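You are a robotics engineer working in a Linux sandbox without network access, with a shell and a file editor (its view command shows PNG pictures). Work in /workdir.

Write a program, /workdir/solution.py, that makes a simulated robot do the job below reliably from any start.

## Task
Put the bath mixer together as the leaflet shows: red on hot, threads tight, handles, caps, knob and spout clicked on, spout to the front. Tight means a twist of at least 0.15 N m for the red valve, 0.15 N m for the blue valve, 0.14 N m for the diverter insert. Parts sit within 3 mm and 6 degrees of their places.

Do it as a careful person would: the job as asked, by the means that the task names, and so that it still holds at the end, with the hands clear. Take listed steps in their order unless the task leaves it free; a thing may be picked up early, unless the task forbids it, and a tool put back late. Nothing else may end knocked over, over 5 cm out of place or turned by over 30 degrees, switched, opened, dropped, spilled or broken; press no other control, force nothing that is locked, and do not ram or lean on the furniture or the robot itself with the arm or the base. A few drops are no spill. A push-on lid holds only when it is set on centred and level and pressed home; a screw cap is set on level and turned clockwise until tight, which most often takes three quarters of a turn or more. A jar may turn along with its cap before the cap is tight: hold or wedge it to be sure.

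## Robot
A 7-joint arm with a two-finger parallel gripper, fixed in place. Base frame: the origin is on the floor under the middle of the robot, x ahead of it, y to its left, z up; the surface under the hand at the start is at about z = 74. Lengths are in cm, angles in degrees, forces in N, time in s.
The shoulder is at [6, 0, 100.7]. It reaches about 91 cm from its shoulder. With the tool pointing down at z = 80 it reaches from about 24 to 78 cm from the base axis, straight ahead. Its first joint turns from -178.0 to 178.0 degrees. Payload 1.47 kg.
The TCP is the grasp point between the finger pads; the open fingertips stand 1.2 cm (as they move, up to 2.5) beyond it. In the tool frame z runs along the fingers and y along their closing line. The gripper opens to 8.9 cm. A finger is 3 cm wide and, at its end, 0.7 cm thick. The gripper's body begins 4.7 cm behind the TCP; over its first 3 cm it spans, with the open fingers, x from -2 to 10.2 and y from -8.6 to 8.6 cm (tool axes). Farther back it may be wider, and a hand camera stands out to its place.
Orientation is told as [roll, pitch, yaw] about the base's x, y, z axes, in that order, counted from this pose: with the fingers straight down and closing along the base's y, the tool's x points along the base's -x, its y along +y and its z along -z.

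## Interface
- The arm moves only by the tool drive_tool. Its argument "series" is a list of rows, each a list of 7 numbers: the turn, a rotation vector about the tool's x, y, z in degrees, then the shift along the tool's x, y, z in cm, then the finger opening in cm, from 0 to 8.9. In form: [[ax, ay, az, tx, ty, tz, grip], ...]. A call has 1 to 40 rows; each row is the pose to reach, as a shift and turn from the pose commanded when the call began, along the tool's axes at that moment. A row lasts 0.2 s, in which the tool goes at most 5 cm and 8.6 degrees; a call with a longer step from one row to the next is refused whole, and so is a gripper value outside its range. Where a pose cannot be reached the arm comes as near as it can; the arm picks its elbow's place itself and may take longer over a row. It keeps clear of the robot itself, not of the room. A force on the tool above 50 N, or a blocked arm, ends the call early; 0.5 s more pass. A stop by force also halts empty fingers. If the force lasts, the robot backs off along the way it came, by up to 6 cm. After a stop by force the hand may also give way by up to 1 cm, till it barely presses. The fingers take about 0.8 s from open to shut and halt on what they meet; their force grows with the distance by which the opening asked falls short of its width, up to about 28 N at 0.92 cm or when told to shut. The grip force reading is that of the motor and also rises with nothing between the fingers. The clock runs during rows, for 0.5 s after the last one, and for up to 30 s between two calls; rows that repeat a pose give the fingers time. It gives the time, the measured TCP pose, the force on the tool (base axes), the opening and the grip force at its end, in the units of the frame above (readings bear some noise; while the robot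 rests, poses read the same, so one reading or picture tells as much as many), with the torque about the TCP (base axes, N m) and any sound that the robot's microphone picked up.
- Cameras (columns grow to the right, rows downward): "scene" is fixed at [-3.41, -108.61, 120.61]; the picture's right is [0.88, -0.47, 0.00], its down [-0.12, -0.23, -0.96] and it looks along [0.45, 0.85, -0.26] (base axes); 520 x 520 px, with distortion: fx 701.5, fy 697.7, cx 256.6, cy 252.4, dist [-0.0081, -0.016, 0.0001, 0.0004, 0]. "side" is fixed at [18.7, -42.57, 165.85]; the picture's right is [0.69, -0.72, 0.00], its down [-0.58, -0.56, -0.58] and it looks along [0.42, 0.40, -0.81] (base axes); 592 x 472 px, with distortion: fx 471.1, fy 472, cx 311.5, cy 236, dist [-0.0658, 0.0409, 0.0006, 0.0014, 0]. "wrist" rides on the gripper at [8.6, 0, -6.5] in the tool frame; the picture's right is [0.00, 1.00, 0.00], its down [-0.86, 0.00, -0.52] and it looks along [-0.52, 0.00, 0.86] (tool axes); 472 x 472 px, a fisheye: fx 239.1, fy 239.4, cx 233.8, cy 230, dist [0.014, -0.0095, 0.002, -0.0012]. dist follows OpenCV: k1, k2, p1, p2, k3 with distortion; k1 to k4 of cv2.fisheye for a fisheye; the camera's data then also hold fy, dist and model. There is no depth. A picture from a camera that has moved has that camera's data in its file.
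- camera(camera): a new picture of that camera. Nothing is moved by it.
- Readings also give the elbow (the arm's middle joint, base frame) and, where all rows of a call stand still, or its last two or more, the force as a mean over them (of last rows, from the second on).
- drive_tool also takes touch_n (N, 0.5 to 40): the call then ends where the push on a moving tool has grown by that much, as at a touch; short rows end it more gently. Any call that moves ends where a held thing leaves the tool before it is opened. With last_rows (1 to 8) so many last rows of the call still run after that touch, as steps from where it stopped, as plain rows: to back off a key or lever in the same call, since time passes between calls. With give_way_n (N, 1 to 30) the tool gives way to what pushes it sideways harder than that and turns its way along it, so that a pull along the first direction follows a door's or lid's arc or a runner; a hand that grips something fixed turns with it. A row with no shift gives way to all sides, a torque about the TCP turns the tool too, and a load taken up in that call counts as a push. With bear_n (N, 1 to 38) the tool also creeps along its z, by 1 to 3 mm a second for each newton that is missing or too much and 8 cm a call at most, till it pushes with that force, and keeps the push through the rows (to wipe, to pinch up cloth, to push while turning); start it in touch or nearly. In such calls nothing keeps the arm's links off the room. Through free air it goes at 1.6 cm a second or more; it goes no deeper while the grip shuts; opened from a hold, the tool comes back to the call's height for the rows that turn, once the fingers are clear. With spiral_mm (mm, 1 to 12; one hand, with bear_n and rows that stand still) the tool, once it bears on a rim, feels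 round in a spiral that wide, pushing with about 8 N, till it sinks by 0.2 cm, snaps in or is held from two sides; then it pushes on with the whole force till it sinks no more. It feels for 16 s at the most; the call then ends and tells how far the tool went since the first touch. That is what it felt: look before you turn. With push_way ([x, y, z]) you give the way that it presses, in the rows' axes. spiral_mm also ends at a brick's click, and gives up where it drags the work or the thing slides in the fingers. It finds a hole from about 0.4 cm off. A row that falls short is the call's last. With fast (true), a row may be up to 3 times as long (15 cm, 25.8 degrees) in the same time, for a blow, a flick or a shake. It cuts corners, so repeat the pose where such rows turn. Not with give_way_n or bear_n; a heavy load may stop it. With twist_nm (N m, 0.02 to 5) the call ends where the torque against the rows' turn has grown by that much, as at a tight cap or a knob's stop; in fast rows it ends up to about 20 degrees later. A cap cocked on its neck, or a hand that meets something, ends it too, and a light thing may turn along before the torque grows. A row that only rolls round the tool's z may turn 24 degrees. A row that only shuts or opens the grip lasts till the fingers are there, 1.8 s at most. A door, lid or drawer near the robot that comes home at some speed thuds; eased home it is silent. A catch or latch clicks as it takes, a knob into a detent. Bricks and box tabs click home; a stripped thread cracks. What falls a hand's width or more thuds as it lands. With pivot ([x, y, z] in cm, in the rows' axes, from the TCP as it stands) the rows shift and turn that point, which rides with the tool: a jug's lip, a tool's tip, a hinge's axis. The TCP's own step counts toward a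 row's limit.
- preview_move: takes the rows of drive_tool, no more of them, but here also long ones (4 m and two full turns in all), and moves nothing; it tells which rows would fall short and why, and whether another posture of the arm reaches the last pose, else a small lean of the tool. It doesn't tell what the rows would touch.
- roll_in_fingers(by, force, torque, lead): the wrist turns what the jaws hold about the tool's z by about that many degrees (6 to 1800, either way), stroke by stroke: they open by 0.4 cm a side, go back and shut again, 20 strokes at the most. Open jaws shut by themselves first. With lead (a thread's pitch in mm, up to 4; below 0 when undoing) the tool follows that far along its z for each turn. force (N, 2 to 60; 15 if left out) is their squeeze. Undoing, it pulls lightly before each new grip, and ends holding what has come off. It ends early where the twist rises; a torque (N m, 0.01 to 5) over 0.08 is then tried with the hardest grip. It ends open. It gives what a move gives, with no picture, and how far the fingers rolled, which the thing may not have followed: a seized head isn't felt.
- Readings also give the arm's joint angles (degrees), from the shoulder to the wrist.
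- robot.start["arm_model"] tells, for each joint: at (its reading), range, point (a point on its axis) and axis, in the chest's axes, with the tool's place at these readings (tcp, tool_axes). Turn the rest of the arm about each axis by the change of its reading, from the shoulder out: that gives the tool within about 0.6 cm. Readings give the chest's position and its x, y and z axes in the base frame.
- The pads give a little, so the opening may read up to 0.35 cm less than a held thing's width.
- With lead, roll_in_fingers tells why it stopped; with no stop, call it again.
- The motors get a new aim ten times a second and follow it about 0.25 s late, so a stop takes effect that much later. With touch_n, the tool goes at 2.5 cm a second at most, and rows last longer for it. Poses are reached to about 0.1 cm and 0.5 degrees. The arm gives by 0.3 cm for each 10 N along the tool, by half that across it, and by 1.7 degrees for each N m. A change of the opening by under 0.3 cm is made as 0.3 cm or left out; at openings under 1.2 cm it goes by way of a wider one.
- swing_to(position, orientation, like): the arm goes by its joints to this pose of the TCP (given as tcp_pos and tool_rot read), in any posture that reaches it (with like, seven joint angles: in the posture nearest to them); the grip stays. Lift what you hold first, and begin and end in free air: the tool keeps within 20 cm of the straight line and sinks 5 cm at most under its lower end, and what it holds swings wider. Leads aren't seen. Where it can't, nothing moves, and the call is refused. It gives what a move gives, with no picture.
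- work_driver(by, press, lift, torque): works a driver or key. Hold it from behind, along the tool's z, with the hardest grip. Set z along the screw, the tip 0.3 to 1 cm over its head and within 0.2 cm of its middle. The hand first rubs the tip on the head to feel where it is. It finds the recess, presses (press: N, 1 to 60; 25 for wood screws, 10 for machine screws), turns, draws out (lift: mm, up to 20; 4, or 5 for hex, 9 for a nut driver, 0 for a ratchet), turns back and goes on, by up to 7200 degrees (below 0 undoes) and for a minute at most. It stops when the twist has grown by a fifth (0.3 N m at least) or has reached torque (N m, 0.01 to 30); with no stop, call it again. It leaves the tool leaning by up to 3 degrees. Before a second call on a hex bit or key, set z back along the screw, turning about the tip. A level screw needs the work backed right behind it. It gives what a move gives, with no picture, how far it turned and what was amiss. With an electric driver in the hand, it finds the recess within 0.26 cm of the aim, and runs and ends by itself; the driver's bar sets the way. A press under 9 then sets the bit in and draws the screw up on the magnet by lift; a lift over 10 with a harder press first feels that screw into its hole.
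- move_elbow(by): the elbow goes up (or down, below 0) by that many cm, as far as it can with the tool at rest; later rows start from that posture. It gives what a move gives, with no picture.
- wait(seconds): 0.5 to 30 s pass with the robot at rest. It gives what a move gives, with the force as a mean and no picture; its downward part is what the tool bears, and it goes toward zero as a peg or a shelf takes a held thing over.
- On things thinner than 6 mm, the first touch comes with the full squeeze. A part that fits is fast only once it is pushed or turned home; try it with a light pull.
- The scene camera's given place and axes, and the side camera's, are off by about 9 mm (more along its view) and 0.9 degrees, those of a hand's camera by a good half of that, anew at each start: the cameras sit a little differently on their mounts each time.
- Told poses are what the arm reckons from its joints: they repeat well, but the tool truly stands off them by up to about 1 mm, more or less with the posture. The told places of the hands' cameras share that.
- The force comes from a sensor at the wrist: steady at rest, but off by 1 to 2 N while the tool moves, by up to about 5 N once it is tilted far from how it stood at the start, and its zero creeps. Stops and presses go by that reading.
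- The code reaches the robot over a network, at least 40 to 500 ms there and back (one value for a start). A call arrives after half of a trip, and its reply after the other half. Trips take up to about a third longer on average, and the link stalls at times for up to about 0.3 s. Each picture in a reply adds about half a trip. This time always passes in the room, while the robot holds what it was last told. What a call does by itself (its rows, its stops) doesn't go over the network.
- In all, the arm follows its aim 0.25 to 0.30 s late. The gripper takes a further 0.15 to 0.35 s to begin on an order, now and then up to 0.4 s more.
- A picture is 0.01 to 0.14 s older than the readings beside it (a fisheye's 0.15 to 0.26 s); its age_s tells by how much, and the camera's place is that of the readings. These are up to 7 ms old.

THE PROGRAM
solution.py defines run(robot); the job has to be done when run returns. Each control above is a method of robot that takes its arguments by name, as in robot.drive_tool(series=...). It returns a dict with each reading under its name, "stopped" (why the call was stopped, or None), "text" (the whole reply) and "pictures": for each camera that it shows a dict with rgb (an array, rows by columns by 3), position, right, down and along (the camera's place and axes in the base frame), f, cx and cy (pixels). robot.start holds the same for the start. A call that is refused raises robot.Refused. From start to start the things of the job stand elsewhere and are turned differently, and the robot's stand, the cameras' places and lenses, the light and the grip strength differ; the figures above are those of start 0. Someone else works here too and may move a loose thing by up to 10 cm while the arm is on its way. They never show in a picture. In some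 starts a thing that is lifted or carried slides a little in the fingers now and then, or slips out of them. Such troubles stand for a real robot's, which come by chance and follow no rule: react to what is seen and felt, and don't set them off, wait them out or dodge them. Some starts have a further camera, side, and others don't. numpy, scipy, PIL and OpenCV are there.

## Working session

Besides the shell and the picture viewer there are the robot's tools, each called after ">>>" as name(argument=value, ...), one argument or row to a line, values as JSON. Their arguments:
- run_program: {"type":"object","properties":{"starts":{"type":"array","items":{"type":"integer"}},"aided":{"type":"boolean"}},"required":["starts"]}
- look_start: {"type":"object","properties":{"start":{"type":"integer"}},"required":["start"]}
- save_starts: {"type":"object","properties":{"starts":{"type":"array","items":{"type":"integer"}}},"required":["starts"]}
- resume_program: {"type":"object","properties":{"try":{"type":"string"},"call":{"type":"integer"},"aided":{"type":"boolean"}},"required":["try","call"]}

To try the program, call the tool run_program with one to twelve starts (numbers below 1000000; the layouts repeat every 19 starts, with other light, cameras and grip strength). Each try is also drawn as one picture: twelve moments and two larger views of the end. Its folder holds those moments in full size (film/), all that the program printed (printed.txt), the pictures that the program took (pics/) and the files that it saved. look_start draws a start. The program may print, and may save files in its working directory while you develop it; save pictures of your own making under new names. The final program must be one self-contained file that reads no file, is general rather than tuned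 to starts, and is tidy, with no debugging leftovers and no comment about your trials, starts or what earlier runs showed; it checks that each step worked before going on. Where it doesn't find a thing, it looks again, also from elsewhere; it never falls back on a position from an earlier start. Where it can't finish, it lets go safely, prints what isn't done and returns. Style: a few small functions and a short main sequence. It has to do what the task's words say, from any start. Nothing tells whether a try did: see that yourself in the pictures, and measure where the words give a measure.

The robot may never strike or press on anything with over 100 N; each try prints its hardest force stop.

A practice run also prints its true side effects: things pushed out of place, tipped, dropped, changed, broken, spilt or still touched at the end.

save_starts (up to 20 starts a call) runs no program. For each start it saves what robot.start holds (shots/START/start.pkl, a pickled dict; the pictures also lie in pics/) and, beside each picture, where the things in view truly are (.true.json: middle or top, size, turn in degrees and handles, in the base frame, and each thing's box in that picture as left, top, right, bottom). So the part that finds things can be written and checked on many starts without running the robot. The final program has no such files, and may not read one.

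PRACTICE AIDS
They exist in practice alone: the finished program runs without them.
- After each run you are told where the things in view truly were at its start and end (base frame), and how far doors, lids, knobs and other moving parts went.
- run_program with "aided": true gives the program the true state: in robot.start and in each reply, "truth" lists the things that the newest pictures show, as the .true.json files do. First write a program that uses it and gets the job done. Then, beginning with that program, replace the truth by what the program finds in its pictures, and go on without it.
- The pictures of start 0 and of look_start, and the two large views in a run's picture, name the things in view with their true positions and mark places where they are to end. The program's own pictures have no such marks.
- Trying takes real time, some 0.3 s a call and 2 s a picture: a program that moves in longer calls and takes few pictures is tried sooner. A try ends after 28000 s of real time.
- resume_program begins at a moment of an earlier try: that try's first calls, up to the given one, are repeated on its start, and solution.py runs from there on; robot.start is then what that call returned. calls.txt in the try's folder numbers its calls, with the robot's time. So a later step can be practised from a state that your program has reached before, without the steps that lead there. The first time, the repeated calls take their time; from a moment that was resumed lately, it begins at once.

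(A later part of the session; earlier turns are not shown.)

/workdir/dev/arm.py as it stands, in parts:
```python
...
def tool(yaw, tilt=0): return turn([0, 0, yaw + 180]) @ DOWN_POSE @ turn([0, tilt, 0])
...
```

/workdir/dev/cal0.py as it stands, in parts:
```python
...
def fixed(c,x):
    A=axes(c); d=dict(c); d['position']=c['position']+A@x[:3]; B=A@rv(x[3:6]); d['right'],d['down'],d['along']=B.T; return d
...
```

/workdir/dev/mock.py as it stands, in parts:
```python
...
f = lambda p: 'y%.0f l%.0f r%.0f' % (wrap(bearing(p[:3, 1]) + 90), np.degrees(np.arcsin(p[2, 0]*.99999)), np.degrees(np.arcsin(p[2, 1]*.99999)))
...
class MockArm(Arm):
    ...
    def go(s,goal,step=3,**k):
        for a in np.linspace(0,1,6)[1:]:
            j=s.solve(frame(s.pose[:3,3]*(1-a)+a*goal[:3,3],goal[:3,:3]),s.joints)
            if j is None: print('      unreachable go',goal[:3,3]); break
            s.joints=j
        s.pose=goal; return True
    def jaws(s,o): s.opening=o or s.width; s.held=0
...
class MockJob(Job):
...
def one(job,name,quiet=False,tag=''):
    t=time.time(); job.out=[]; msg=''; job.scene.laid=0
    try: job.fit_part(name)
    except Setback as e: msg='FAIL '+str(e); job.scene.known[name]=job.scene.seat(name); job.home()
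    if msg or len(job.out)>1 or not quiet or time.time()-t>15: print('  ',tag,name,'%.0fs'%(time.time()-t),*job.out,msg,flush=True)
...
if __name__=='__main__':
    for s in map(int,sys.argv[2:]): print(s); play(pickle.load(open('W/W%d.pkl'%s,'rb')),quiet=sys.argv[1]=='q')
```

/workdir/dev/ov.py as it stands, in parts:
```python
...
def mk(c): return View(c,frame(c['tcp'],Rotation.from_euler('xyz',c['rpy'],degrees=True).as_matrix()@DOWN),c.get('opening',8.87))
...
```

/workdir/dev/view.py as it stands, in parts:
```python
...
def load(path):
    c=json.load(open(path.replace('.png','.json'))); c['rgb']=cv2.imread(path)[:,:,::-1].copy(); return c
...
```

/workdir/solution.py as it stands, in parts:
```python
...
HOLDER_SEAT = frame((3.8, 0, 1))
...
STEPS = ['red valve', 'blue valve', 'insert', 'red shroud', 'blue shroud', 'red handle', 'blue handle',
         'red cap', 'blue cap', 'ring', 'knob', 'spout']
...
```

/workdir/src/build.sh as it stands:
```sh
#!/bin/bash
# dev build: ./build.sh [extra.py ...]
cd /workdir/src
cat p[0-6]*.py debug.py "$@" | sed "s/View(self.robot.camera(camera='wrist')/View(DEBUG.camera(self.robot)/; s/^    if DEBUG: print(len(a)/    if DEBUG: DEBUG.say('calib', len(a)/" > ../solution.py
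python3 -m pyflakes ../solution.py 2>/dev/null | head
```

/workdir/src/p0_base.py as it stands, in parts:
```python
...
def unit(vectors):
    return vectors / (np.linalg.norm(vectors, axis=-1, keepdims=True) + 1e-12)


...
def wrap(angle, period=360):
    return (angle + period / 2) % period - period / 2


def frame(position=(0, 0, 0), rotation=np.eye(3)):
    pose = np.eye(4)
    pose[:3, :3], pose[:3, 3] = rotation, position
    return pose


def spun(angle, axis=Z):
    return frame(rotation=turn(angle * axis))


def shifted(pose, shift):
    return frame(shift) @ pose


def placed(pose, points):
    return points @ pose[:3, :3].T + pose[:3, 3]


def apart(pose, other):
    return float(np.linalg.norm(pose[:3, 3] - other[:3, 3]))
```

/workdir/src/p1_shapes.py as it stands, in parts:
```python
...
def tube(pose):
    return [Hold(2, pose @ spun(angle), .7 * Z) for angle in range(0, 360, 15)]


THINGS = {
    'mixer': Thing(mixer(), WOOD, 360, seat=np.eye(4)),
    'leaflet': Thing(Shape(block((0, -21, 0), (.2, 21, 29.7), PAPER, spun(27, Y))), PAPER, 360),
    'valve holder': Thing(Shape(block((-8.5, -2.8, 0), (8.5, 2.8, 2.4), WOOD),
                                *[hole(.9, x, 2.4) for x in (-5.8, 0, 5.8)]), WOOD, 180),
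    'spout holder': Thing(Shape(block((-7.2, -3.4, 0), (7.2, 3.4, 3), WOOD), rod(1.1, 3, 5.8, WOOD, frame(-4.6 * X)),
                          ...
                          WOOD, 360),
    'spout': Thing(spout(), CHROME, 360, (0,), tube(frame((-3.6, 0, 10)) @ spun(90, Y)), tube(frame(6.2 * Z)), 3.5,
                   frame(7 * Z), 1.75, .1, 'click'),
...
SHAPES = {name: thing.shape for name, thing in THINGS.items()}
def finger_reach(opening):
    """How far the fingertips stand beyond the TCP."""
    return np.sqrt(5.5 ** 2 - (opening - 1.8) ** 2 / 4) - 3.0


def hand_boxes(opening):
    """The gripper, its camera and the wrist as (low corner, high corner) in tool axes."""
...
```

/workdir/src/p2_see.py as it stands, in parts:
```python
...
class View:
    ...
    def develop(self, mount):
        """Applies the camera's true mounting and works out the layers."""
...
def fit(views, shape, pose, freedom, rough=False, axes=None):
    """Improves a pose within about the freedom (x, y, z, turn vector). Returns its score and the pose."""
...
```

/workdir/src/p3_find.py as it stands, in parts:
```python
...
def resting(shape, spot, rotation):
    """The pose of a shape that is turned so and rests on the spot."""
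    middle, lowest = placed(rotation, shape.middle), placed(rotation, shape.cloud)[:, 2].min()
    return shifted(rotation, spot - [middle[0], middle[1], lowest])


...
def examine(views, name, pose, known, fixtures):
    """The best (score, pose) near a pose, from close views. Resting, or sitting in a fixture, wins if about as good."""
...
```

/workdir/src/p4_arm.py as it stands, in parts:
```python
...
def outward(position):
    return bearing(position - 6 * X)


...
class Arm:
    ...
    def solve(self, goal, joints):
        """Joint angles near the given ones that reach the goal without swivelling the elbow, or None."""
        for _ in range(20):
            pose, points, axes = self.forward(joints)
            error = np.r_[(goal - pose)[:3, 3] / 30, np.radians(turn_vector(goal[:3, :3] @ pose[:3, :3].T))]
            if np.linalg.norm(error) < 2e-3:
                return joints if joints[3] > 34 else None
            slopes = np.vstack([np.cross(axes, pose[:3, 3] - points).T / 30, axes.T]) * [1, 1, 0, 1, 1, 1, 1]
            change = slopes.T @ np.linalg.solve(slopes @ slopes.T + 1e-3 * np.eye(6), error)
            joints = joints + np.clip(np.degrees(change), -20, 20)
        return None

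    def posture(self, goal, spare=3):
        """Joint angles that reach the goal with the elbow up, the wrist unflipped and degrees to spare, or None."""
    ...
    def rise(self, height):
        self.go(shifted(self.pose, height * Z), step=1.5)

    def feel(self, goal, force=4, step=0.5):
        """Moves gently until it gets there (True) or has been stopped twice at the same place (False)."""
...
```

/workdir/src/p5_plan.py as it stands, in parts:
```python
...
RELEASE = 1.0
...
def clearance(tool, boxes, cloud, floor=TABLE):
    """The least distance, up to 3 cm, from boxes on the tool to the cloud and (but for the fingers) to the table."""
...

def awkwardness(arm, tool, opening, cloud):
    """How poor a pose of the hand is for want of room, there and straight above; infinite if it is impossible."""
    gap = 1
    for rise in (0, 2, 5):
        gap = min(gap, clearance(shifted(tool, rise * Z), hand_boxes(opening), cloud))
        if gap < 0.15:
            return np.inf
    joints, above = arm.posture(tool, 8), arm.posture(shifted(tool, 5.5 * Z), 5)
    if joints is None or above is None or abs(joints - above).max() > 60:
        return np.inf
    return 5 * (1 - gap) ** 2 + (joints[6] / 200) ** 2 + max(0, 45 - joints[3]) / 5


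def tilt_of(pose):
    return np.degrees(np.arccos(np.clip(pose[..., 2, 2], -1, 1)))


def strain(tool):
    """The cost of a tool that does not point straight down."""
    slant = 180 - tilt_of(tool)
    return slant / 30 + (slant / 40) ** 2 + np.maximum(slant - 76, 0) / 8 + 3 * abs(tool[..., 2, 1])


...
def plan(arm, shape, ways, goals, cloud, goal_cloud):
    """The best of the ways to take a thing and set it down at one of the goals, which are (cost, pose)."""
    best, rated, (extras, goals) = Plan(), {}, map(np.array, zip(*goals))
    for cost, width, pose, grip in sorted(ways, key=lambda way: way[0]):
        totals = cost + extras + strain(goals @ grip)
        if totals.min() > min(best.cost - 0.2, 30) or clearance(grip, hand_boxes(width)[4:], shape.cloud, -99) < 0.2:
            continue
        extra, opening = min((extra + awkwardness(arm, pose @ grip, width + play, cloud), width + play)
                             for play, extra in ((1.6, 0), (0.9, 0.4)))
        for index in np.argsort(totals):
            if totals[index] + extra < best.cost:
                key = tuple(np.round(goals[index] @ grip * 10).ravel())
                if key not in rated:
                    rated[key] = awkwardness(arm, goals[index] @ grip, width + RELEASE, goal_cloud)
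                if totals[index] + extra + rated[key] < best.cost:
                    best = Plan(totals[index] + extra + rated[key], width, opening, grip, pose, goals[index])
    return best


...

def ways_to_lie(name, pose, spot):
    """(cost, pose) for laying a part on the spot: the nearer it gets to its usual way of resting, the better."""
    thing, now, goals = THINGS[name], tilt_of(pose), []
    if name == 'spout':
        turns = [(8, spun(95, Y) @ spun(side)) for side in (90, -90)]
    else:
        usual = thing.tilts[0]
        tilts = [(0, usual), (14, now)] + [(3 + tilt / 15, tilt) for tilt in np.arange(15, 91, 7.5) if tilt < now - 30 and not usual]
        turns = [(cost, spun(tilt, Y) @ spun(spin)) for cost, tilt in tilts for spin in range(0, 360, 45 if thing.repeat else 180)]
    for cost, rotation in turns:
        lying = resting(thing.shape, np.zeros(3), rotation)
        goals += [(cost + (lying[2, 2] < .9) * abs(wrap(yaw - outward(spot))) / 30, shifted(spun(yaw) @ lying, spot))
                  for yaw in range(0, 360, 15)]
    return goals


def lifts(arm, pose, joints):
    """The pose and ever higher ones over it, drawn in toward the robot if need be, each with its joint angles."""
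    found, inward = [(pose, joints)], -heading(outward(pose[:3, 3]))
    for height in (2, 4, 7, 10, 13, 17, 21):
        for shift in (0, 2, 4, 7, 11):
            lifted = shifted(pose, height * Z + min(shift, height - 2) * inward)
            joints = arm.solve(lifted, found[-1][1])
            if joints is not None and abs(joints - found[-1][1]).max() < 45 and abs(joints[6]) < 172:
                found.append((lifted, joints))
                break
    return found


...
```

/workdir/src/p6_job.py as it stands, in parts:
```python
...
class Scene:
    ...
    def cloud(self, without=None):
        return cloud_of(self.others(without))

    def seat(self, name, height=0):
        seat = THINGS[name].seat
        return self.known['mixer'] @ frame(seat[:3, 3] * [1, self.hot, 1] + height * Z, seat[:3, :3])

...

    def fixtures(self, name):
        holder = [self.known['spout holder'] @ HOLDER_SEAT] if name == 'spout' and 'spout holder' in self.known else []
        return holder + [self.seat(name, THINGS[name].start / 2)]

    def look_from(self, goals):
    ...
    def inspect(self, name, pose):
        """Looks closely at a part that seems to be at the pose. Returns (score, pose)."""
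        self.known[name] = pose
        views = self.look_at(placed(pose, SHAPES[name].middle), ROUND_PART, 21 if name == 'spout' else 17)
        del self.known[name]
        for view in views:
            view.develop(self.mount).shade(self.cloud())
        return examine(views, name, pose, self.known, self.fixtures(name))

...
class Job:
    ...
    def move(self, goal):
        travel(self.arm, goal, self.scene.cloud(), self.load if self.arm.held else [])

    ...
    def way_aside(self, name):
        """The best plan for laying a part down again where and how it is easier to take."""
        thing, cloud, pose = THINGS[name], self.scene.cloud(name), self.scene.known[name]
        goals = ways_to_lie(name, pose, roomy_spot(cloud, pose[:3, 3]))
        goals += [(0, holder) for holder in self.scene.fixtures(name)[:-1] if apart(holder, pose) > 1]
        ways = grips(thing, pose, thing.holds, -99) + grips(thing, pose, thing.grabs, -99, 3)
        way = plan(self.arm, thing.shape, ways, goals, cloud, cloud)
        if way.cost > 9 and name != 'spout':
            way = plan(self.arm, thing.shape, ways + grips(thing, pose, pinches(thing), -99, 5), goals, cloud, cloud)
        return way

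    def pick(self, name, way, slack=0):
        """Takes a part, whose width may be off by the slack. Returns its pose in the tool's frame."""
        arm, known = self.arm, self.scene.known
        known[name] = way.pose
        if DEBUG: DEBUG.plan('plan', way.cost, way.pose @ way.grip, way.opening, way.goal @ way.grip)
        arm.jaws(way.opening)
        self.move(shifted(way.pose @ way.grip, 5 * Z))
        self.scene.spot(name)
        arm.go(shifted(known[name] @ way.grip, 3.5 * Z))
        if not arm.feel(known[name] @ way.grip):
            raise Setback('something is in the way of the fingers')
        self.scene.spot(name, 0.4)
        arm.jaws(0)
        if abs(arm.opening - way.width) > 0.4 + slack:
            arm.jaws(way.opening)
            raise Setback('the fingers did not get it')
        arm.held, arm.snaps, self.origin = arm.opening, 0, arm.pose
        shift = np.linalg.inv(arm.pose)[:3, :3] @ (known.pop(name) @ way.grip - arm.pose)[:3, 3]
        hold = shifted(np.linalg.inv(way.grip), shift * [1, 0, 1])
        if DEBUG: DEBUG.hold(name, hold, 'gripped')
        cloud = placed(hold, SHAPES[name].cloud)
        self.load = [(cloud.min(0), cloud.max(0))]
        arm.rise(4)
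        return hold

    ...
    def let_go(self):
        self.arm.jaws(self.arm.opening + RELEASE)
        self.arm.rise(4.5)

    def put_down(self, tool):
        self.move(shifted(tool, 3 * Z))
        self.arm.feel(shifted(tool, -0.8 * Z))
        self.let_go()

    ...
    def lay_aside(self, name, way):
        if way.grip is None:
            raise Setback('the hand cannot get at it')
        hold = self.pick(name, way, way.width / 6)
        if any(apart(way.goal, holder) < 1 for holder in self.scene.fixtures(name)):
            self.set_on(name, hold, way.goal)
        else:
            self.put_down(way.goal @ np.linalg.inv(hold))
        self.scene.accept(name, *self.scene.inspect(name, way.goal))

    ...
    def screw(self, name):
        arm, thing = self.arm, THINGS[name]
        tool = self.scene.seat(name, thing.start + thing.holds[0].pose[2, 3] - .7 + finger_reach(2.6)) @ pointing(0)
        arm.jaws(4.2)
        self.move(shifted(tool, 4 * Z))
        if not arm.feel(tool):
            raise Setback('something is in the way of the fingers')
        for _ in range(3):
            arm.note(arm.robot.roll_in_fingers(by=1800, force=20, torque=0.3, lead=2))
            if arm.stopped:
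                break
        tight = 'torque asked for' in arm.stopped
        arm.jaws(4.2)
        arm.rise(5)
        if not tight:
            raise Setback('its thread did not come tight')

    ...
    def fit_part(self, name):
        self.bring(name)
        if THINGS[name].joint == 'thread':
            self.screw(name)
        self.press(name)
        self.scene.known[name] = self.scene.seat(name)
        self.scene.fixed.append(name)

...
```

```bash
cd /workdir/src; python3 - <<'E'
s=open('p4_arm.py').read()
s=s.replace("""            if np.linalg.norm(error) < 2e-3:
                return joints if joints[3] > 34 else None""","""            if np.linalg.norm(error) < 2e-3 or joints[3] < 28:
                return joints if joints[3] > 34 else None""")
open('p4_arm.py','w').write(s)
E
cd ../dev; export OMP_NUM_THREADS=1 OPENBLAS_NUM_THREADS=1; cat > odd.py <<'E'
from mock import *
# odd.py seed n : random odd poses
rng=np.random.default_rng(int(sys.argv[1])); names=sys.argv[3:] or STEPS
for it in range(int(sys.argv[2])):
    L=int(rng.integers(19)); W=pickle.load(open('W/W%d.pkl'%L,'rb')); name=names[it%len(names)].replace('_',' '); th=THINGS[name]
    job=MockJob(W)
    for e in STEPS[:STEPS.index(name)]: W[e]=job.scene.seat(e); job.scene.fixed.append(e)
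    tree=cKDTree(job.scene.cloud(name))
    for _ in range(999):
        a=rng.random(); p=W[name][:3,3]*a+job.scene.seat(name)[:3,3]*(1-a)+rng.normal(0,6,3); p[2]=74
        rot=spun(rng.uniform(0,360))@(spun(95,Y)@spun(rng.choice([90,-90])) if name=='spout' else spun(rng.choice(th.tilts),Y))
        pose=resting(th.shape,p,rot)
        c=placed(pose,th.shape.cloud)
        m=placed(np.linalg.inv(W['mixer']),c)
        if tree.query(c[::5])[0].min()>.3 and not ((abs(m[:,0]-1)<6)&(abs(m[:,1])<12)).any() and c[:,0].max()<80: break
    W[name]=pose
    one(job,name,tag='L%d %s t%.0f d%.1f'%(L,p[:2].round(),tilt_of(pose),tree.query(c[::5])[0].min()))
E
(timeout 550 python3 odd.py 1 36 > /tmp/a.txt 2>&1 & timeout 550 python3 odd.py 2 36 >/tmp/b.txt 2>&1; wait); cat /tmp/a.txt /tmp/b.txt | sed -E 's/[a-z]+ ?[a-z]*\[/[/g; s/ y-?[0-9]+ l/ l/g; s/>y-?[0-9]+ l/>l/g; s/ r-?0//g' | cut -c1-220
```

```text
   L8 [78. -2.] t0 d3.3 red valve 4s [0.6 w2.6 l7>l7 t0>0] 
   L15 [43. 23.] t0 d0.4 blue valve 1s [0.3 w2.6 l0>l0 t0>0] 
   L16 [73. 18.] t0 d2.2 insert 1[0.0 w2.5 l0>l0 t0>0] 
   L10 [55. 10.] t90 d0.5 red shroud 20s [12.7 w4.1 l22 r15>l-22 t90>45] [7.1 w4.1 l-30>l60 t90>0] 
   L1 [59. 23.] t130 d9.6 blue shroud 19s [11.3 w4.1 l17>l-30 t130>82] [7.1 w4.1 l-30>l60 t90>0] 
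   L3 [52. -4.] t58 d1.8 red handle 2s [4.6 w4.7 l35>l-22 t58>0] 
      only 2 views blue handle
   L6 [ 75. -37.] t58 d8.2 blue handle 3s [10.1 w4.7 l25>l82 t58>0] 
   L1 [ 38. -27.] t90 d10.8 red cap 2s [8.3 w2.2 l15>l-75 t90>0] 
   L2 [ 50. -12.] t50 d6.1 blue cap 3s [4.4 w2.2 l12>l-37 t50>0] 
   L17 [75.  7.] t0 d0.3 ring 5[4.1 w3.9 l0>l0 t0>0] 
   L17 [74. 24.] t0 d6.0 knob 4[0.7 w2.4 l7>l7 t0>0] 
   L18 [ 67. -17.] t95 d0.7 spout 17[9.7 w2.0 l-0 r-5>l-0 r-5 t95>95] [9.8 w2.0 l-0 r-5>l-0 r-5 t95>95] [9.8 w2.0 l-0 r-5>l-0 r-5 t95>95] [9.8 w2.0 l-0 r-5>l-0 r-5 t95>95] [9.8 w2.0 l-0 r-5>l-0 r-5 t95>95] FAIL it cannot
   L8 [77. -1.] t0 d2.1 red valve 1s [0.1 w2.6 l0>l0 t0>0] 
   L13 [77. 18.] t0 d4.1 blue valve 4s [0.6 w2.6 l7>l7 t0>0] 
   L13 [76.  6.] t0 d4.4 insert 1[0.1 w2.5 l0>l0 t0>0] 
   L17 [55.  4.] t90 d0.7 red shroud 21s [13.5 w4.1 l7>l-30 t90>53] [7.1 w4.1 l-30>l60 t90>0] 
   L0 [73. 28.] t0 d3.2 blue shroud 4s [1.8 w4.1 l7>l7 t0>0] 
   L10 [ 39. -19.] t0 d7.4 red handle 0s [1.0 w4.7 l0>l0 t0>0] 
   L7 [ 72. -39.] t0 d8.1 blue handle 1s [3.0 w4.7 l15>l15 t0>0] 
   L8 [57. -5.] t50 d3.9 red cap 3s [6.3 w2.2 l10>l60 t50>0] 
   L17 [ 53. -16.] t90 d2.3 blue cap 10s [11.8 w2.2 l-7 r15>l30 t90>53] [4.2 w2.2 l-12>l37 t50>0] 
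   L9 [45. 20.] t90 d3.7 ring 5[9.9 w3.9 l-14 r15>l75 t90>0] 
   L5 [62. 14.] t180 d1.3 knob 27[20.3 w2.4 l-15>l-15 t180>180] [16.2 w2.4 l0>l0 t180>180] [16.2 w2.4 l0>l0 t180>180] [16.2 w2.4 l0>l0 t180>180] [16.2 w2.4 l0>l0 t180>180] FAIL it cannot be taken the right way round
   L14 [ 65. -27.] t95 d7.8 spout 17[9.5 w2.0 l0 r5>l0 r5 t95>95] [9.8 w2.0 l-0 r-5>l-0 r-5 t95>95] [9.9 w2.0 l-0 r-5>l-0 r-5 t95>95] [9.9 w2.0 l-0 r-5>l-0 r-5 t95>95] [9.9 w2.0 l-0 r-5>l-0 r-5 t95>95] FAIL it cannot be 
   L7 [ 58. -12.] t0 d0.4 red valve 4s [0.9 w2.6 l7>l7 t0>0] 
   L13 [75. 14.] t90 d2.1 blue valve 6s [0.9 w2.6 l7>l7 t90>90] [7.1 w2.6 l-15>l75 t90>0] 
   L2 [64. 27.] t65 d9.2 insert 5[4.3 w2.5 l-27>l37 t65>0] 
   L6 [51. -3.] t130 d3.8 red shroud 13s [11.1 w4.1 l-25>l22 t130>82] [7.1 w4.1 l-30>l60 t90>0] 
   L11 [75. 21.] t180 d3.7 blue shroud 11s [14.6 w4.1 l0>l0 t180>180] [14.4 w4.1 l0>l0 t180>180] [14.4 w4.1 l0>l0 t180>180] [14.4 w4.1 l0>l0 t180>180] [14.4 w4.1 l0>l0 t180>180] FAIL it cannot be taken the right way roun
   L11 [ 51. -26.] t58 d1.8 red handle 2s [7.6 w4.7 l-20>l37 t58>0] 
   L17 [ 68. -26.] t0 d1.8 blue handle 0s [1.5 w4.7 l0>l0 t0>0] 
   L10 [53. 10.] t0 d2.8 red cap 1s [1.3 w2.2 l0>l0 t0>0] 
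   L11 [ 48. -11.] t50 d2.7 blue cap 2s [4.4 w2.2 l12>l-37 t50>0] 
   L13 [52. -1.] t90 d4.0 ring 5[7.9 w3.9 l-30>l60 t90>0] 
   L6 [71. 18.] t180 d6.2 knob 7[16.3 w2.4 l0>l0 t180>180] [16.1 w2.4 l0>l0 t180>180] [16.1 w2.4 l0>l0 t180>180] [16.1 w2.4 l0>l0 t180>180] [16.1 w2.4 l0>l0 t180>180] FAIL it cannot be taken the right way round
   L12 [47. -2.] t95 d3.8 spout 15[9.6 w2.0 l-0 r-5>l-0 r-5 t95>95] [9.9 w2.0 l-0 r-5>l-0 r-5 t95>95] [9.7 w2.0 l-0 r-5>l-0 r-5 t95>95] [9.8 w2.0 l-0 r-5>l-0 r-5 t95>95] [9.9 w2.0 l0 r5>l0 r5 t95>95] FAIL it cannot be ta
   L15 [50. 19.] t0 d1.0 red valve 1s [0.0 w2.6 l0>l0 t0>0] 
   L13 [54. 15.] t0 d2.5 blue valve 1s [0.0 w2.6 l0>l0 t0>0] 
   L14 [70. 26.] t90 d1.5 insert 8[5.7 w1.3 l0>l0 t90>90] [7.6 w2.5 l-22>l67 t90>0] 
   L13 [72. 20.] t0 d2.4 red shroud 1s [1.0 w4.1 l0>l0 t0>0] 
   L0 [66. 28.] t0 d4.1 blue shroud 1s [1.1 w4.1 l0>l0 t0>0] 
   L12 [ 36. -18.] t180 d3.5 red handle 8s [15.3 w4.7 l0>l0 t180>180] [15.3 w4.7 l0>l0 t180>180] [15.3 w4.7 l0>l0 t180>180] [15.3 w4.7 l0>l0 t180>180] [15.3 w4.7 l0>l0 t180>180] FAIL it cannot be taken the right way roun
   L11 [ 60. -30.] t180 d5.7 blue handle 9s [15.3 w4.7 l0>l0 t180>180] [15.2 w4.7 l0>l0 t180>180] [15.2 w4.7 l0>l0 t180>180] [15.2 w4.7 l0>l0 t180>180] [15.2 w4.7 l0>l0 t180>180] FAIL it cannot be taken the right way rou
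   L7 [ 54. -10.] t90 d3.9 red cap 3s [8.8 w2.2 l-15>l75 t90>0] 
   L11 [53.  2.] t0 d2.3 blue cap 3s [1.7 w2.2 l0>l0 t0>0] 
   L15 [36. 24.] t0 d12.5 ring 2[1.3 w3.9 l0>l0 t0>0] 
   L13 [37. 32.] t83 d13.2 knob 11[6.7 w2.4 l60>l-22 t83>0] 
   L8 [ 52. -22.] t95 d2.7 spout 16[9.7 w2.0 l0 r-5>l0 r-5 t95>95] [9.7 w2.0 l0 r-5>l0 r-5 t95>95] [9.8 w2.0 l-0 r5>l-0 r5 t95>95] [9.9 w2.0 l0 r-5>l0 r-5 t95>95] [9.7 w2.0 l0 r-5>l0 r-5 t95>95] FAIL it cannot be taken t
   L10 [55.  1.] t0 d0.3 red valve 5s [2.1 w2.6 l0>l0 t0>0] 
   L17 [71. 31.] t0 d0.9 blue valve 2s [0.6 w2.6 l7>l7 t0>0] 
   L8 [54. -6.] t0 d7.2 insert 1[0.0 w2.5 l0>l0 t0>0] 
   L14 [48. 19.] t180 d5.7 red shroud 9s [14.4 w4.1 l0>l0 t180>180] [14.4 w4.1 l0>l0 t180>180] [14.4 w4.1 l0>l0 t180>180] [14.4 w4.1 l0>l0 t180>180] [14.4 w4.1 l0>l0 t180>180] FAIL it cannot be taken the right way round
   L6 [78. 22.] t90 d11.6 blue shroud 18s [9.9 w4.1 l7>l45 t90>53] [7.1 w4.1 l-30>l60 t90>0] 
   L16 [50. -7.] t0 d3.3 red handle 0s [1.0 w4.7 l0>l0 t0>0] 
   L11 [ 70. -31.] t180 d12.9 blue handle 8s [15.6 w4.7 l0>l0 t180>180] [15.2 w4.7 l0>l0 t180>180] [15.2 w4.7 l0>l0 t180>180] [15.2 w4.7 l0>l0 t180>180] [15.2 w4.7 l0>l0 t180>180] FAIL it cannot be taken the right way ro
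   L11 [38. -6.] t0 d9.2 red cap 0s [1.2 w2.2 l0>l0 t0>0] 
   L13 [54.  0.] t0 d1.7 blue cap 5s [3.4 w2.2 l0>l0 t0>0] 
   L4 [ 40. -14.] t0 d10.4 ring 2[1.3 w3.9 l0>l0 t0>0] 
   L1 [ 52. -16.] t83 d3.0 knob 25[9.9 w2.4 l0>l-30 t83>53] [7.8 w2.4 l38>l-45 t83>0] 
   L6 [ 59. -42.] t95 d1.6 spout 17[10.6 w2.0 l-0 r5>l-0 r5 t95>95] [9.7 w2.0 l0 r-5>l0 r-5 t95>95] [9.7 w2.0 l-0 r5>l-0 r5 t95>95] [9.7 w2.0 l-0 r5>l-0 r5 t95>95] [9.7 w2.0 l-0 r5>l-0 r5 t95>95] FAIL it cannot be taken 
   L4 [66. 27.] t0 d3.6 red valve 1s [0.0 w2.6 l0>l0 t0>0] 
   L9 [47.  8.] t0 d2.2 blue valve 1s [0.2 w2.6 l0>l0 t0>0] 
   L14 [76. 13.] t90 d5.1 insert 7[0.4 w2.5 l0>l0 t90>90] [7.6 w2.5 l-22>l67 t90>0] 
   L11 [73. -6.] t180 d1.8 red shroud 9s [14.0 w4.1 l0>l0 t180>180] [14.2 w4.1 l0>l0 t180>180] [14.2 w4.1 l0>l0 t180>180] [14.2 w4.1 l0>l0 t180>180] [14.2 w4.1 l0>l0 t180>180] FAIL it cannot be taken the right way round
   L11 [75. 25.] t130 d3.3 blue shroud 15s [12.5 w4.1 l-3 r-11>l37 t130>90] [7.1 w4.1 l-30>l60 t90>0] 
   L15 [ 57. -35.] t58 d8.8 red handle 2s [4.3 w4.7 l35>l-22 t58>0] 
   L1 [ 53. -16.] t58 d1.6 blue handle 7s [8.8 w1.4 l26 r-37>l-15 t58>0] [1.1 w4.7 l0>l0 t0>0] 
   L12 [44. -2.] t180 d8.0 red cap 8s [15.6 w2.2 l0>l0 t180>180] [15.6 w2.2 l0>l0 t180>180] [15.6 w2.2 l0>l0 t180>180] [15.6 w2.2 l0>l0 t180>180] [15.6 w2.2 l0>l0 t180>180] FAIL it cannot be taken the right way round
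   L1 [ 64. -25.] t90 d0.5 blue cap 259s FAIL the hand cannot get at it
   L18 [75. 12.] t90 d3.7 ring 3[8.7 w3.9 l-22>l67 t90>0] 
```

```bash
cd /workdir/src; python3 - <<'E'
s=open('p5_plan.py').read()
a=s.index("def ways_to_lie"); b=s.index("def lifts")
s=s[:a]+'''def ways_to_lie(name, pose, spot):
    """(cost, pose) for laying a part on the spot: the nearer it gets to its usual way of resting, the better."""
    thing, now, goals = THINGS[name], tilt_of(pose), []
    if name == 'spout':
        turns = [(17, spun(95, Y) @ spun(side)) for side in (90, -90)]
    else:
        usual = thing.tilts[0]
        tilts = [(0, usual), (17, now)] + [(3 + tilt / 15, tilt) for tilt in np.arange(15, 91, 7.5) if tilt < now - 30 and not usual]
        turns = [(cost, spun(tilt, Y) @ spun(spin)) for cost, tilt in tilts for spin in range(0, 360, 45 if thing.repeat else 180)]
    for cost, rotation in turns:
        lying = resting(thing.shape, np.zeros(3), rotation)
        goals += [(cost + (lying[2, 2] < .9) * abs(wrap(yaw - outward(spot))) / 90, shifted(spun(yaw) @ lying, spot))
                  for yaw in range(0, 360, 15)]
    return goals


'''+s[b:]
open('p5_plan.py','w').write(s)
E
cd ../dev; export OMP_NUM_THREADS=1 OPENBLAS_NUM_THREADS=1; sed -i 's/spun(rng.choice(th.tilts),Y))/spun(float(os.environ.get("T",rng.choice(th.tilts))),Y))/' odd.py
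cat > fmt.sh <<'E'
sed -E 's/[a-z]+ ?[a-z]*\[/ [/g; s/ y-?[0-9]+ l/ l/g; s/>y-?[0-9]+ l/>l/g; s/ r-?0//g' | cut -c1-220
E
(T=180 timeout 500 python3 odd.py 1 8 red_handle red_shroud red_cap knob > /tmp/a.txt 2>&1 & timeout 500 python3 odd.py 2 8 spout >/tmp/b.txt 2>&1; wait); cat /tmp/a.txt /tmp/b.txt | bash fmt.sh
```

```text
   L8 [ 61. -49.] t180 d13.0 red handle 7s  [18.6 w4.7 l7>l7 t180>180]  [18.3 w4.7 l0>l0 t180>180]  [18.3 w4.7 l0>l0 t180>180]  [18.3 w4.7 l0>l0 t180>180]  [18.3 w4.7 l0>l0 t180>180] FAIL it cannot be taken the right way
   L5 [54.  3.] t180 d1.3 red shroud 27s  [15.5 w4.1 l60>l-30 t180>90]  [7.4 w4.1 l-22>l67 t90>0] 
   L7 [ 47. -10.] t180 d10.1 red cap 13s  [17.8 w2.2 l60>l-30 t180>90]  [8.3 w2.2 l-15>l75 t90>0] 
   L6 [75.  1.] t180 d2.7 knob 37 [19.4 w2.4 l0>l0 t180>180]  [17.2 w2.4 l60>l-30 t180>90]  [8.8 w2.4 l-30>l52 t83>0] 
   L14 [ 47. -13.] t180 d5.4 red handle 7s  [18.0 w4.7 l0>l0 t180>180]  [18.2 w4.7 l0>l0 t180>180]  [18.2 w4.7 l0>l0 t180>180]  [18.2 w4.7 l0>l0 t180>180]  [18.2 w4.7 l0>l0 t180>180] FAIL it cannot be taken the right way
   L9 [58. 34.] t180 d3.5 red shroud 24s  [15.5 w4.1 l-30>l60 t180>90]  [7.1 w4.1 l-30>l60 t90>0] 
   L3 [56.  2.] t180 d4.8 red cap 19s  [17.9 w2.2 l60>l-30 t180>90]  [8.3 w2.2 l-15>l75 t90>0] 
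   L16 [64. 25.] t180 d0.6 knob 34 [20.6 w2.4 l-15>l-15 t180>180]  [17.3 w2.4 l60>l-30 t180>90]  [8.8 w2.4 l-30>l52 t83>0] 
   L15 [52. -1.] t95 d1.9 spout 22 [18.6 w2.0 l0 r5>l0 r5 t95>95]  [18.7 w2.0 l-0 r-5>l-0 r-5 t95>95]  [18.7 w2.0 l-0 r-5>l-0 r-5 t95>95]  [18.7 w2.0 l-0 r-5>l-0 r-5 t95>95]  [18.7 w2.0 l-0 r-5>l-0 r-5 t95>95] FAIL it ca
   L15 [ 61. -24.] t95 d0.6 spout 22 [20.7 w2.0 l2>l2 t95>95]  [18.7 w2.0 l-0 r-5>l-0 r-5 t95>95]  [18.7 w2.0 l-0 r-5>l-0 r-5 t95>95]  [18.7 w2.0 l-0 r-5>l-0 r-5 t95>95]  [18.7 w2.0 l-0 r-5>l-0 r-5 t95>95] FAIL it cannot
   L9 [49. -6.] t95 d3.3 spout 6 [10.1 w2.0 l50>l-45 t95>0]  [0.1 w2.0 l0>l0 t0>0] 
   L14 [ 52. -16.] t95 d3.9 spout 23 [18.5 w2.0 l0 r-5>l0 r-5 t95>95]  [18.7 w2.0 l0 r-5>l0 r-5 t95>95]  [18.7 w2.0 l-0 r5>l-0 r5 t95>95]  [18.7 w2.0 l-0 r5>l-0 r5 t95>95]  [18.6 w2.0 l-0 r5>l-0 r5 t95>95] FAIL it cannot
   L16 [ 68. -22.] t95 d5.0 spout 23 [18.5 w2.0 l-0 r-5>l-0 r-5 t95>95]  [18.7 w2.0 l-0 r-5>l-0 r-5 t95>95]  [18.7 w2.0 l-0 r-5>l-0 r-5 t95>95]  [18.7 w2.0 l0 r5>l0 r5 t95>95]  [18.7 w2.0 l0 r5>l0 r5 t95>95] FAIL it cann
   L12 [52. -2.] t95 d1.1 spout 23 [18.5 w2.0 l0 r5>l0 r5 t95>95]  [18.7 w2.0 l0 r5>l0 r5 t95>95]  [18.7 w2.0 l0 r5>l0 r5 t95>95]  [18.7 w2.0 l0 r5>l0 r5 t95>95]  [18.7 w2.0 l0 r5>l0 r5 t95>95] FAIL it cannot be taken th
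   L16 [49. 13.] t95 d2.1 spout 23 [19.1 w2.0 l0 r5>l0 r5 t95>95]  [18.7 w2.0 l0 r5>l0 r5 t95>95]  [18.7 w2.0 l-0 r-5>l-0 r-5 t95>95]  [18.7 w2.0 l-0 r-5>l-0 r-5 t95>95]  [18.6 w2.0 l-0 r-5>l-0 r-5 t95>95] FAIL it cannot
   L10 [ 68. -26.] t95 d3.2 spout 9 [20.0 w2.0 l-0 r-10>l-0 r-10 t95>95]  [10.9 w2.0 l-27>l67 t95>0]  [0.1 w2.0 l0>l0 t0>0] 
```

```bash
cd /workdir/src; python3 - <<'E'
s=open('p5_plan.py').read()
s=s.replace("(17, now)]","(23, now)]").replace("outward(spot))) / 90,","outward(spot))) / 45,")
s=s.replace('''def lifts(''','''def ways_to_stand(socket, cloud):
    """(cost, pose) for standing the spout in its holder, turned any way for which there is room."""
    tree, points = cKDTree(cloud), SHAPES['spout'].cloud[::5]
    turned = [socket @ spun(yaw) for yaw in range(30, 331, 30)]
    return [(0, socket)] + [(2, pose) for pose in turned if tree.query(placed(pose, points[points[:, 2] > 3.5]))[0].min() > 1]


def lifts(''')
open('p5_plan.py','w').write(s)
s=open('p6_job.py').read()
s=s.replace("""        goals += [(0, holder) for holder in self.scene.fixtures(name)[:-1] if apart(holder, pose) > 1]
""","""        goals += [goal for socket in self.scene.sockets(name) if apart(socket, pose) > 1 for goal in ways_to_stand(socket, cloud)]
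""")
s=s.replace('''    def fixtures(self, name):
        holder = [self.known['spout holder'] @ HOLDER_SEAT] if name == 'spout' and 'spout holder' in self.known else []
        return holder + [self.seat(name, THINGS[name].start / 2)]
''','''    def sockets(self, name):
        return [self.known['spout holder'] @ HOLDER_SEAT] if name == 'spout' and 'spout holder' in self.known else []
''')
s=s.replace("examine(views, name, pose, self.known, self.fixtures(name))","examine(views, name, pose, self.known, [*self.sockets(name), self.seat(name, THINGS[name].start / 2)])")
s=s.replace("if any(apart(way.goal, holder) < 1 for holder in self.scene.fixtures(name)):","if any(apart(way.goal, socket) < 1 for socket in self.scene.sockets(name)):")
open('p6_job.py','w').write(s)
s=open('p1_shapes.py').read()
s=s.replace("tube(frame(6.2 * Z)), 3.5,","tube(frame(5.5 * Z)), 3.5,")
open('p1_shapes.py','w').write(s)
E
cd ../dev; export OMP_NUM_THREADS=1 OPENBLAS_NUM_THREADS=1; 
(T=180 timeout 500 python3 odd.py 1 8 red_handle blue_handle > /tmp/a.txt 2>&1 & timeout 500 python3 odd.py 2 14 spout >/tmp/b.txt 2>&1; wait); cat /tmp/a.txt /tmp/b.txt | bash fmt.sh
```

```text
   L8 [ 61. -49.] t180 d13.0 red handle 12s  [21.5 w5.9 l-30>l60 t180>90]  [4.4 w4.7 l-27>l30 t58>0] 
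   L5 [ 53. -42.] t180 d15.7 blue handle 10s  [21.3 w5.9 l-30>l60 t180>90]  [4.4 w4.7 l-27>l30 t58>0] 
   L3 [ 49. -12.] t180 d5.8 red handle 10s  [21.6 w5.9 l-30>l60 t180>90]  [4.4 w4.7 l-27>l30 t58>0] 
   L11 [ 68. -32.] t180 d11.9 blue handle 11s  [21.4 w5.9 l-30>l60 t180>90]  [4.4 w4.7 l-27>l30 t58>0] 
   L12 [ 44. -22.] t180 d4.8 red handle 11s  [21.5 w5.9 l-30>l60 t180>90]  [4.4 w4.7 l-27>l30 t58>0] 
   L9 [ 56. -29.] t180 d1.8 blue handle 9s  [22.3 w4.6 l60>l-30 t180>90]  [4.4 w4.7 l-27>l30 t58>0] 
   L13 [ 53. -16.] t180 d3.5 red handle 12s  [21.6 w5.9 l-30>l60 t180>90]  [4.4 w4.7 l-27>l30 t58>0] 
   L18 [ 65. -22.] t180 d5.8 blue handle 11s  [21.4 w5.9 l-30>l60 t180>90]  [4.5 w4.7 l-27>l30 t58>0] 
   L15 [52. -1.] t95 d1.9 spout 9 [12.1 w2.0 l50>l-45 t95>0]  [1.3 w2.0 l-7>l-7 t0>0] 
   L15 [ 61. -24.] t95 d0.6 spout 9 [16.3 w2.0 l-12 r15>l82 t95>0]  [1.3 w2.0 l-7>l-7 t0>0] 
   L9 [49. -6.] t95 d3.3 spout 6 [10.1 w2.0 l50>l-45 t95>0]  [0.1 w2.0 l0>l0 t0>0] 
   L14 [ 52. -16.] t95 d3.9 spout 6 [12.3 w2.0 l-27>l67 t95>0]  [0.4 w2.0 l0>l0 t0>0] 
   L16 [ 68. -22.] t95 d5.0 spout 9 [13.8 w2.0 l-20>l75 t95>0]  [3.5 w2.0 l-0 r-15>l-0 r-15 t0>0] 
   L12 [52. -2.] t95 d1.1 spout 9 [12.1 w2.0 l57>l-37 t95>0]  [0.7 w2.0 l0>l0 t0>0] 
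   L16 [49. 13.] t95 d2.1 spout 10 [16.3 w2.0 l0 r5>l-0 r-90 t95>0]  [0.6 w2.0 l0>l0 t0>0] 
   L10 [ 68. -26.] t95 d3.2 spout 11 [20.1 w2.0 l-0 r-10>l-0 r-10 t95>95]  [10.6 w2.0 l-27>l67 t95>0]  [0.1 w2.0 l0>l0 t0>0] 
   L16 [43. 15.] t95 d8.0 spout 7 [12.1 w2.0 l50>l-45 t95>0]  [0.1 w2.0 l0>l0 t0>0] 
   L14 [51.  6.] t95 d0.5 spout 12 [23.2 w2.0 l-17>l-17 t95>95]  [12.2 w2.0 l-27>l67 t95>0]  [0.4 w2.0 l0>l0 t0>0] 
   L11 [50. -5.] t95 d0.7 spout 7 [14.4 w2.0 l-12 r15>l82 t95>0]  [0.7 w2.0 l0>l0 t0>0] 
   L15 [50. -5.] t95 d1.6 spout 15 [22.0 w2.0 l-2>l-2 t95>95]  [12.7 w2.0 l-27>l67 t95>0]  [0.8 w2.0 l0>l0 t0>0] 
   L16 [49.  6.] t95 d2.0 spout 9 [16.5 w2.0 l0 r-5>l-0 r90 t95>0]  [0.1 w2.0 l0>l0 t0>0] 
   L8 [ 57. -16.] t95 d0.6 spout 8 [12.7 w2.0 l-27>l67 t95>0]  [0.1 w2.0 l0>l0 t0>0] 
```

```bash
cd /workdir/src; python3 - <<'E'
s=open('p5_plan.py').read()
s=s.replace("(23, now)]","(25, now)]").replace("min(best.cost - 0.2, 30)","min(best.cost - 0.2, 34)").replace("[(17, spun(95","[(19, spun(95")
s=s.replace('''def awkwardness(arm, tool, opening, cloud):
    """How poor a pose of the hand is for want of room, there and straight above; infinite if it is impossible."""''','''def backed(tool, distance):
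    """The tool drawn off what its open fingers are around: upward, but along the pads."""
    return shifted(tool, distance * unit(Z - tool[2, 1] * tool[:3, 1] - abs(tool[2, 1]) * tool[:3, 2]))


def awkwardness(arm, tool, opening, cloud):
    """How poor a pose of the hand is for want of room, there and on the way in; infinite if it is impossible."""''')
s=s.replace("clearance(shifted(tool, rise * Z), hand_boxes(opening), cloud)","clearance(backed(tool, rise), hand_boxes(opening), cloud)")
s=s.replace("arm.posture(shifted(tool, 5.5 * Z), 5)","arm.posture(backed(tool, 5.5), 5)")
s=s.replace("""    slant = 180 - tilt_of(tool)
    return slant / 30 + (slant / 40) ** 2 + np.maximum(slant - 76, 0) / 8 + 3 * abs(tool[..., 2, 1])""","""    slant, roll = 180 - tilt_of(tool), abs(tool[..., 2, 1])
    return slant / 30 + (slant / 40) ** 2 + np.maximum(slant - 76, 0) / 8 + 3 * roll + 5 * roll ** 2""")
open('p5_plan.py','w').write(s)
s=open('p6_job.py').read()
s=s.replace("self.move(shifted(way.pose @ way.grip, 5 * Z))","self.move(backed(way.pose @ way.grip, 5))")
s=s.replace("arm.go(shifted(known[name] @ way.grip, 3.5 * Z))","arm.go(backed(known[name] @ way.grip, 3.5))")
s=s.replace("""        self.arm.jaws(self.arm.opening + RELEASE)
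        self.arm.rise(4.5)""","""        self.arm.jaws(self.arm.opening + RELEASE)
        self.arm.go(backed(self.arm.pose, 4.5), step=1.5)""")
open('p6_job.py','w').write(s)
E
cd ../dev; export OMP_NUM_THREADS=1 OPENBLAS_NUM_THREADS=1; cat > t15.py <<'E'
from ov import *
for d,i in (('021_start24',88),('021_start29',73),('021_start37',70),('021_start19',100),('021_start26',83)):
    c=pickle.load(open('/workdir/runs/%s/v%03d.pkl'%(d,i),'rb')); v=mk(c).develop(c['mount']); hold=c['hold']
    pads=v.tool@frame((finger_reach(2)-1.1)*Z)
    score,pose=fit([v],SHAPES['spout'],v.tool@hold,[.2,0,.1,2,2,2],axes=pads)
    T=[x for x in c['truth'] if x['name']=='swan spout']
    print(d,c['tag'],round(score,2),'foot moved',(pose-v.tool@hold)[:3,3],'tilt',round(tilt_of(pose),1),[(x['centre']-placed(pose,SHAPES['spout'].middle),x['centre']-placed(v.tool@hold,SHAPES['spout'].middle),x['tilt']) for x in T])
E
python3 t15.py; (timeout 500 python3 mock.py q 4 8 13 16 >/tmp/b.txt 2>&1 & timeout 500 python3 odd.py 2 12 spout >/tmp/a.txt 2>&1; wait); cat /tmp/a.txt /tmp/b.txt | bash fmt.sh
```

```text
021_start24 above 0.73 foot moved [ 0.02 -0.12 -0.12] tilt 2.8 [(array([-0.01,  0.14, -0.23]), array([ 0.28, -0.01, -0.17]), 3)]
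021_start29 above 0.64 foot moved [ 0.49 -0.07  0.17] tilt 3.4 [(array([-0.06,  0.02, -0.15]), array([ 0.13, -0.03, -0.22]), 3)]
021_start37 above 0.76 foot moved [ 0.33 -0.13  0.26] tilt 1.2 [(array([ 0.01, -0.1 , -0.38]), array([ 0.25, -0.01, -0.2 ]), 3)]
021_start19 above 0.73 foot moved [0.08 0.2  0.26] tilt 1.3 [(array([ 0.19, -0.01, -0.21]), array([0.28, 0.12, 0.06]), 1)]
021_start26 above 0.68 foot moved [ 0.12 -0.06  0.17] tilt 1.2 [(array([ 0.24,  0.16, -0.07]), array([0.27, 0.08, 0.03]), 0)]
   L15 [52. -1.] t95 d1.9 spout 8 [12.1 w2.0 l50>l-45 t95>0]  [1.3 w2.0 l-7>l-7 t0>0] 
   L15 [ 61. -24.] t95 d0.6 spout 8 [16.6 w2.0 l-12 r15>l82 t95>0]  [1.3 w2.0 l-7>l-7 t0>0] 
   L9 [49. -6.] t95 d3.3 spout 5 [10.1 w2.0 l50>l-45 t95>0]  [0.1 w2.0 l0>l0 t0>0] 
   L14 [ 52. -16.] t95 d3.9 spout 6 [12.3 w2.0 l-27>l67 t95>0]  [0.4 w2.0 l0>l0 t0>0] 
   L16 [ 68. -22.] t95 d5.0 spout 8 [13.8 w2.0 l-20>l75 t95>0]  [4.2 w2.0 l-0 r-15>l-0 r-15 t0>0] 
   L12 [52. -2.] t95 d1.1 spout 9 [12.1 w2.0 l57>l-37 t95>0]  [0.7 w2.0 l0>l0 t0>0] 
   L16 [49. 13.] t95 d2.1 spout 10 [17.9 w2.0 l-19 r-15>l75 t95>0]  [0.6 w2.0 l0>l0 t0>0] 
   L10 [ 68. -26.] t95 d3.2 spout 11 [22.3 w2.0 l2>l2 t95>95]  [10.6 w2.0 l-27>l67 t95>0]  [0.1 w2.0 l0>l0 t0>0] 
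   L16 [43. 15.] t95 d8.0 spout 6 [12.1 w2.0 l50>l-45 t95>0]  [0.1 w2.0 l0>l0 t0>0] 
   L14 [51.  6.] t95 d0.5 spout 12 [25.2 w2.0 l-17>l-17 t95>95]  [12.2 w2.0 l-27>l67 t95>0]  [0.4 w2.0 l0>l0 t0>0] 
   L11 [50. -5.] t95 d0.7 spout 8 [14.2 w2.0 l-19 r15>l75 t95>0]  [0.7 w2.0 l0>l0 t0>0] 
   L15 [50. -5.] t95 d1.6 spout 13 [24.0 w2.0 l-2>l-2 t95>95]  [12.7 w2.0 l-27>l67 t95>0]  [0.8 w2.0 l0>l0 t0>0] 
4
    insert 6 [5.3 w2.5 l25 r14>l0 t65>90] FAIL a place is out of reach
    spout 14 [9.9 w2.0 l-14 r-3>l-52 t39>0]  [0.1 w2.0 l0>l0 t0>0] 
8
    blue handle 26s  [11.3 w5.8 l30>l30 t0>0]  [1.0 w4.7 l0>l0 t0>0] 
13
    red valve 24s  [10.5 w1.6 l-15>l-15 t90>90]  [7.1 w2.6 l-15>l75 t90>0] 
    insert 11 [6.1 w4.2 l0>l0 t90>90]  [7.6 w2.5 l-22>l67 t90>0] 
16
```

```bash
cd /workdir/dev; export OMP_NUM_THREADS=1 OPENBLAS_NUM_THREADS=1; cat > t14.py <<'E'
from mock import *
import traceback
W=pickle.load(open('W/W4.pkl','rb')); job=MockJob(dict(W))
for e in STEPS[:2]: job.scene.known[e]=job.scene.seat(e)
print(W['insert'][:3,3])
w=job.way_aside('insert'); t=w.pose@w.grip
print(f(t),t[:3,3])
for h in (0,1,2,3,3.5,4,5,5.5): print(h,job.arm.posture(backed(t,h),-50))
try: job.fit_part('insert')
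except Setback: traceback.print_exc()
E
python3 t14.py 2>&1 | cut -c1-150
```

```text
Traceback (most recent call last):
  File "/workdir/dev/t14.py", line 9, in <module>
    try: job.fit_part('insert')
         ~~~~~~~~~~~~^^^^^^^^^^
  File "/workdir/src/p6_job.py", line 303, in fit_part
    self.bring(name)
    ~~~~~~~~~~^^^^^^
  File "/workdir/src/p6_job.py", line 256, in bring
    self.lay_aside(name, aside)
    ~~~~~~~~~~~~~~^^^^^^^^^^^^^
  File "/workdir/src/p6_job.py", line 214, in lay_aside
    hold = self.pick(name, way, way.width / 6)
  File "/workdir/dev/mock.py", line 36, in pick
    s.scene.laid=1; s.arm.width=way.width; s.out.append(name[:9]+'[%.1f w%.1f %s>%s t%.0f>%.0f]'%(way.cost,way.width,f(way.pose@way.grip),f(way.goal@w
                                                                                                                                                      
  File "/workdir/src/p6_job.py", line 155, in pick
    self.move(backed(way.pose @ way.grip, 5))
    ~~~~~~~~~^^^^^^^^^^^^^^^^^^^^^^^^^^^^^^^^
  File "/workdir/src/p6_job.py", line 129, in move
    travel(self.arm, goal, self.scene.cloud(), self.load if self.arm.held else [])
    ~~~~~~^^^^^^^^^^^^^^^^^^^^^^^^^^^^^^^^^^^^^^^^^^^^^^^^^^^^^^^^^^^^^^^^^^^^^^^^
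  File "/workdir/src/p5_plan.py", line 155, in travel
    raise Setback('a place is out of reach')
ov.Setback: a place is out of reach
[52.45 -2.7  74.59]
y24 l25 r14 [53.84 -1.27 77.61]
0 [ -1.52  17.49   0.   149.13   0.1  -15.53 -29.07]
1 [ -1.07  15.23   0.   149.79   0.99 -13.93 -29.54]
2 [ -0.56  12.97   0.   150.39   2.2  -12.27 -30.27]
3 [ -0.02  10.72   0.   150.93   3.64 -10.55 -31.24]
3.5 [  0.66   9.62   0.   151.12   6.08  -9.69 -33.05]
4 [  1.38   8.53   0.   151.28   8.85  -8.8  -35.18]
5 None
5.5 [ -7.92   5.77   0.   149.35 -39.25  -4.92   4.57]
```

```bash
cd /workdir/src; python3 - <<'E'
s=open('p4_arm.py').read()
s=s.replace("""            if np.linalg.norm(error) < 2e-3 or joints[3] < 28:
                return joints if joints[3] > 34 else None
""","""            if np.linalg.norm(error) < 2e-3 or joints[3] < 28:
                break
""")
s=s.replace("""            joints = joints + np.clip(np.degrees(change), -20, 20)
        return None
""","""            joints = joints + np.clip(np.degrees(change), -20, 20)
        return joints if np.linalg.norm(error) < 0.015 and joints[3] > 34 else None
""")
open('p4_arm.py','w').write(s)
s=open('p5_plan.py').read()
s=s.replace("arm.posture(backed(tool, 5.5), 5)","arm.posture(backed(tool, 5), 7)")
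open('p5_plan.py','w').write(s)
s=open('p6_job.py').read()
s=s.replace("""        self.move(shifted(tool, 3 * Z))
        self.arm.feel(shifted(tool, -0.8 * Z))""","""        self.move(shifted(tool, 4 * Z))
        self.arm.feel(shifted(tool, -0.8 * Z))""")
open('p6_job.py','w').write(s)
E
cd ../dev; export OMP_NUM_THREADS=1 OPENBLAS_NUM_THREADS=1;  (timeout 560 python3 mock.py q 4 9 12 8 0 1 2 3 5 > /tmp/a.txt 2>&1 & timeout 560 python3 mock.py q 13 6 7 10 11 14 15 16 17 18 >/tmp/b.txt 2>&1; wait); cat /tmp/a.txt /tmp/b.txt | bash fmt.sh | tr '\n' '|' ; ../src/build.sh
```

```text
4|    insert 10 [5.3 w2.5 l25 r14>l0 t65>90]  [7.6 w2.5 l-22>l67 t90>0] |    spout 12 [9.9 w2.0 l-14 r-3>l-52 t39>0]  [0.1 w2.0 l0>l0 t0>0] |9|      unreachable  [77.39 17.77 85.18]|12|8|    blue handle 25s  [11.3 w5.8 l30>l30 t0>0]  [1.0 w4.7 l0>l0 t0>0] |0|    insert 7 [8.6 w0.6 l0>l0 t90>90]  [7.6 w2.5 l-22>l67 t90>0] |1|2|3|    insert 6 [4.8 w1.3 l0>l0 t90>90]  [7.6 w2.5 l-30>l60 t90>0] |5|13|    red valve 23s  [9.1 w1.6 l7 r-15>l7 t90>90]  [7.1 w2.6 l-15>l75 t90>0] |    insert 11 [6.1 w4.2 l0>l0 t90>90]  [7.6 w2.5 l-22>l67 t90>0] |6|7|10|    red valve 4s  [1.2 w2.6 l0>l0 t90>90]  [7.1 w2.6 l-15>l75 t90>0] |11|14|    red valve 5s  [0.9 w2.6 l7>l7 t90>90]  [7.1 w2.6 l-15>l75 t90>0] |    insert 7 [2.8 w2.5 l0 r-15>l0 t90>90]  [7.6 w2.5 l-22>l67 t90>0] |15|16|17|    insert 6 [6.7 w1.3 l7>l7 t90>90]  [7.6 w2.5 l-22>l67 t90>0] |18|
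```

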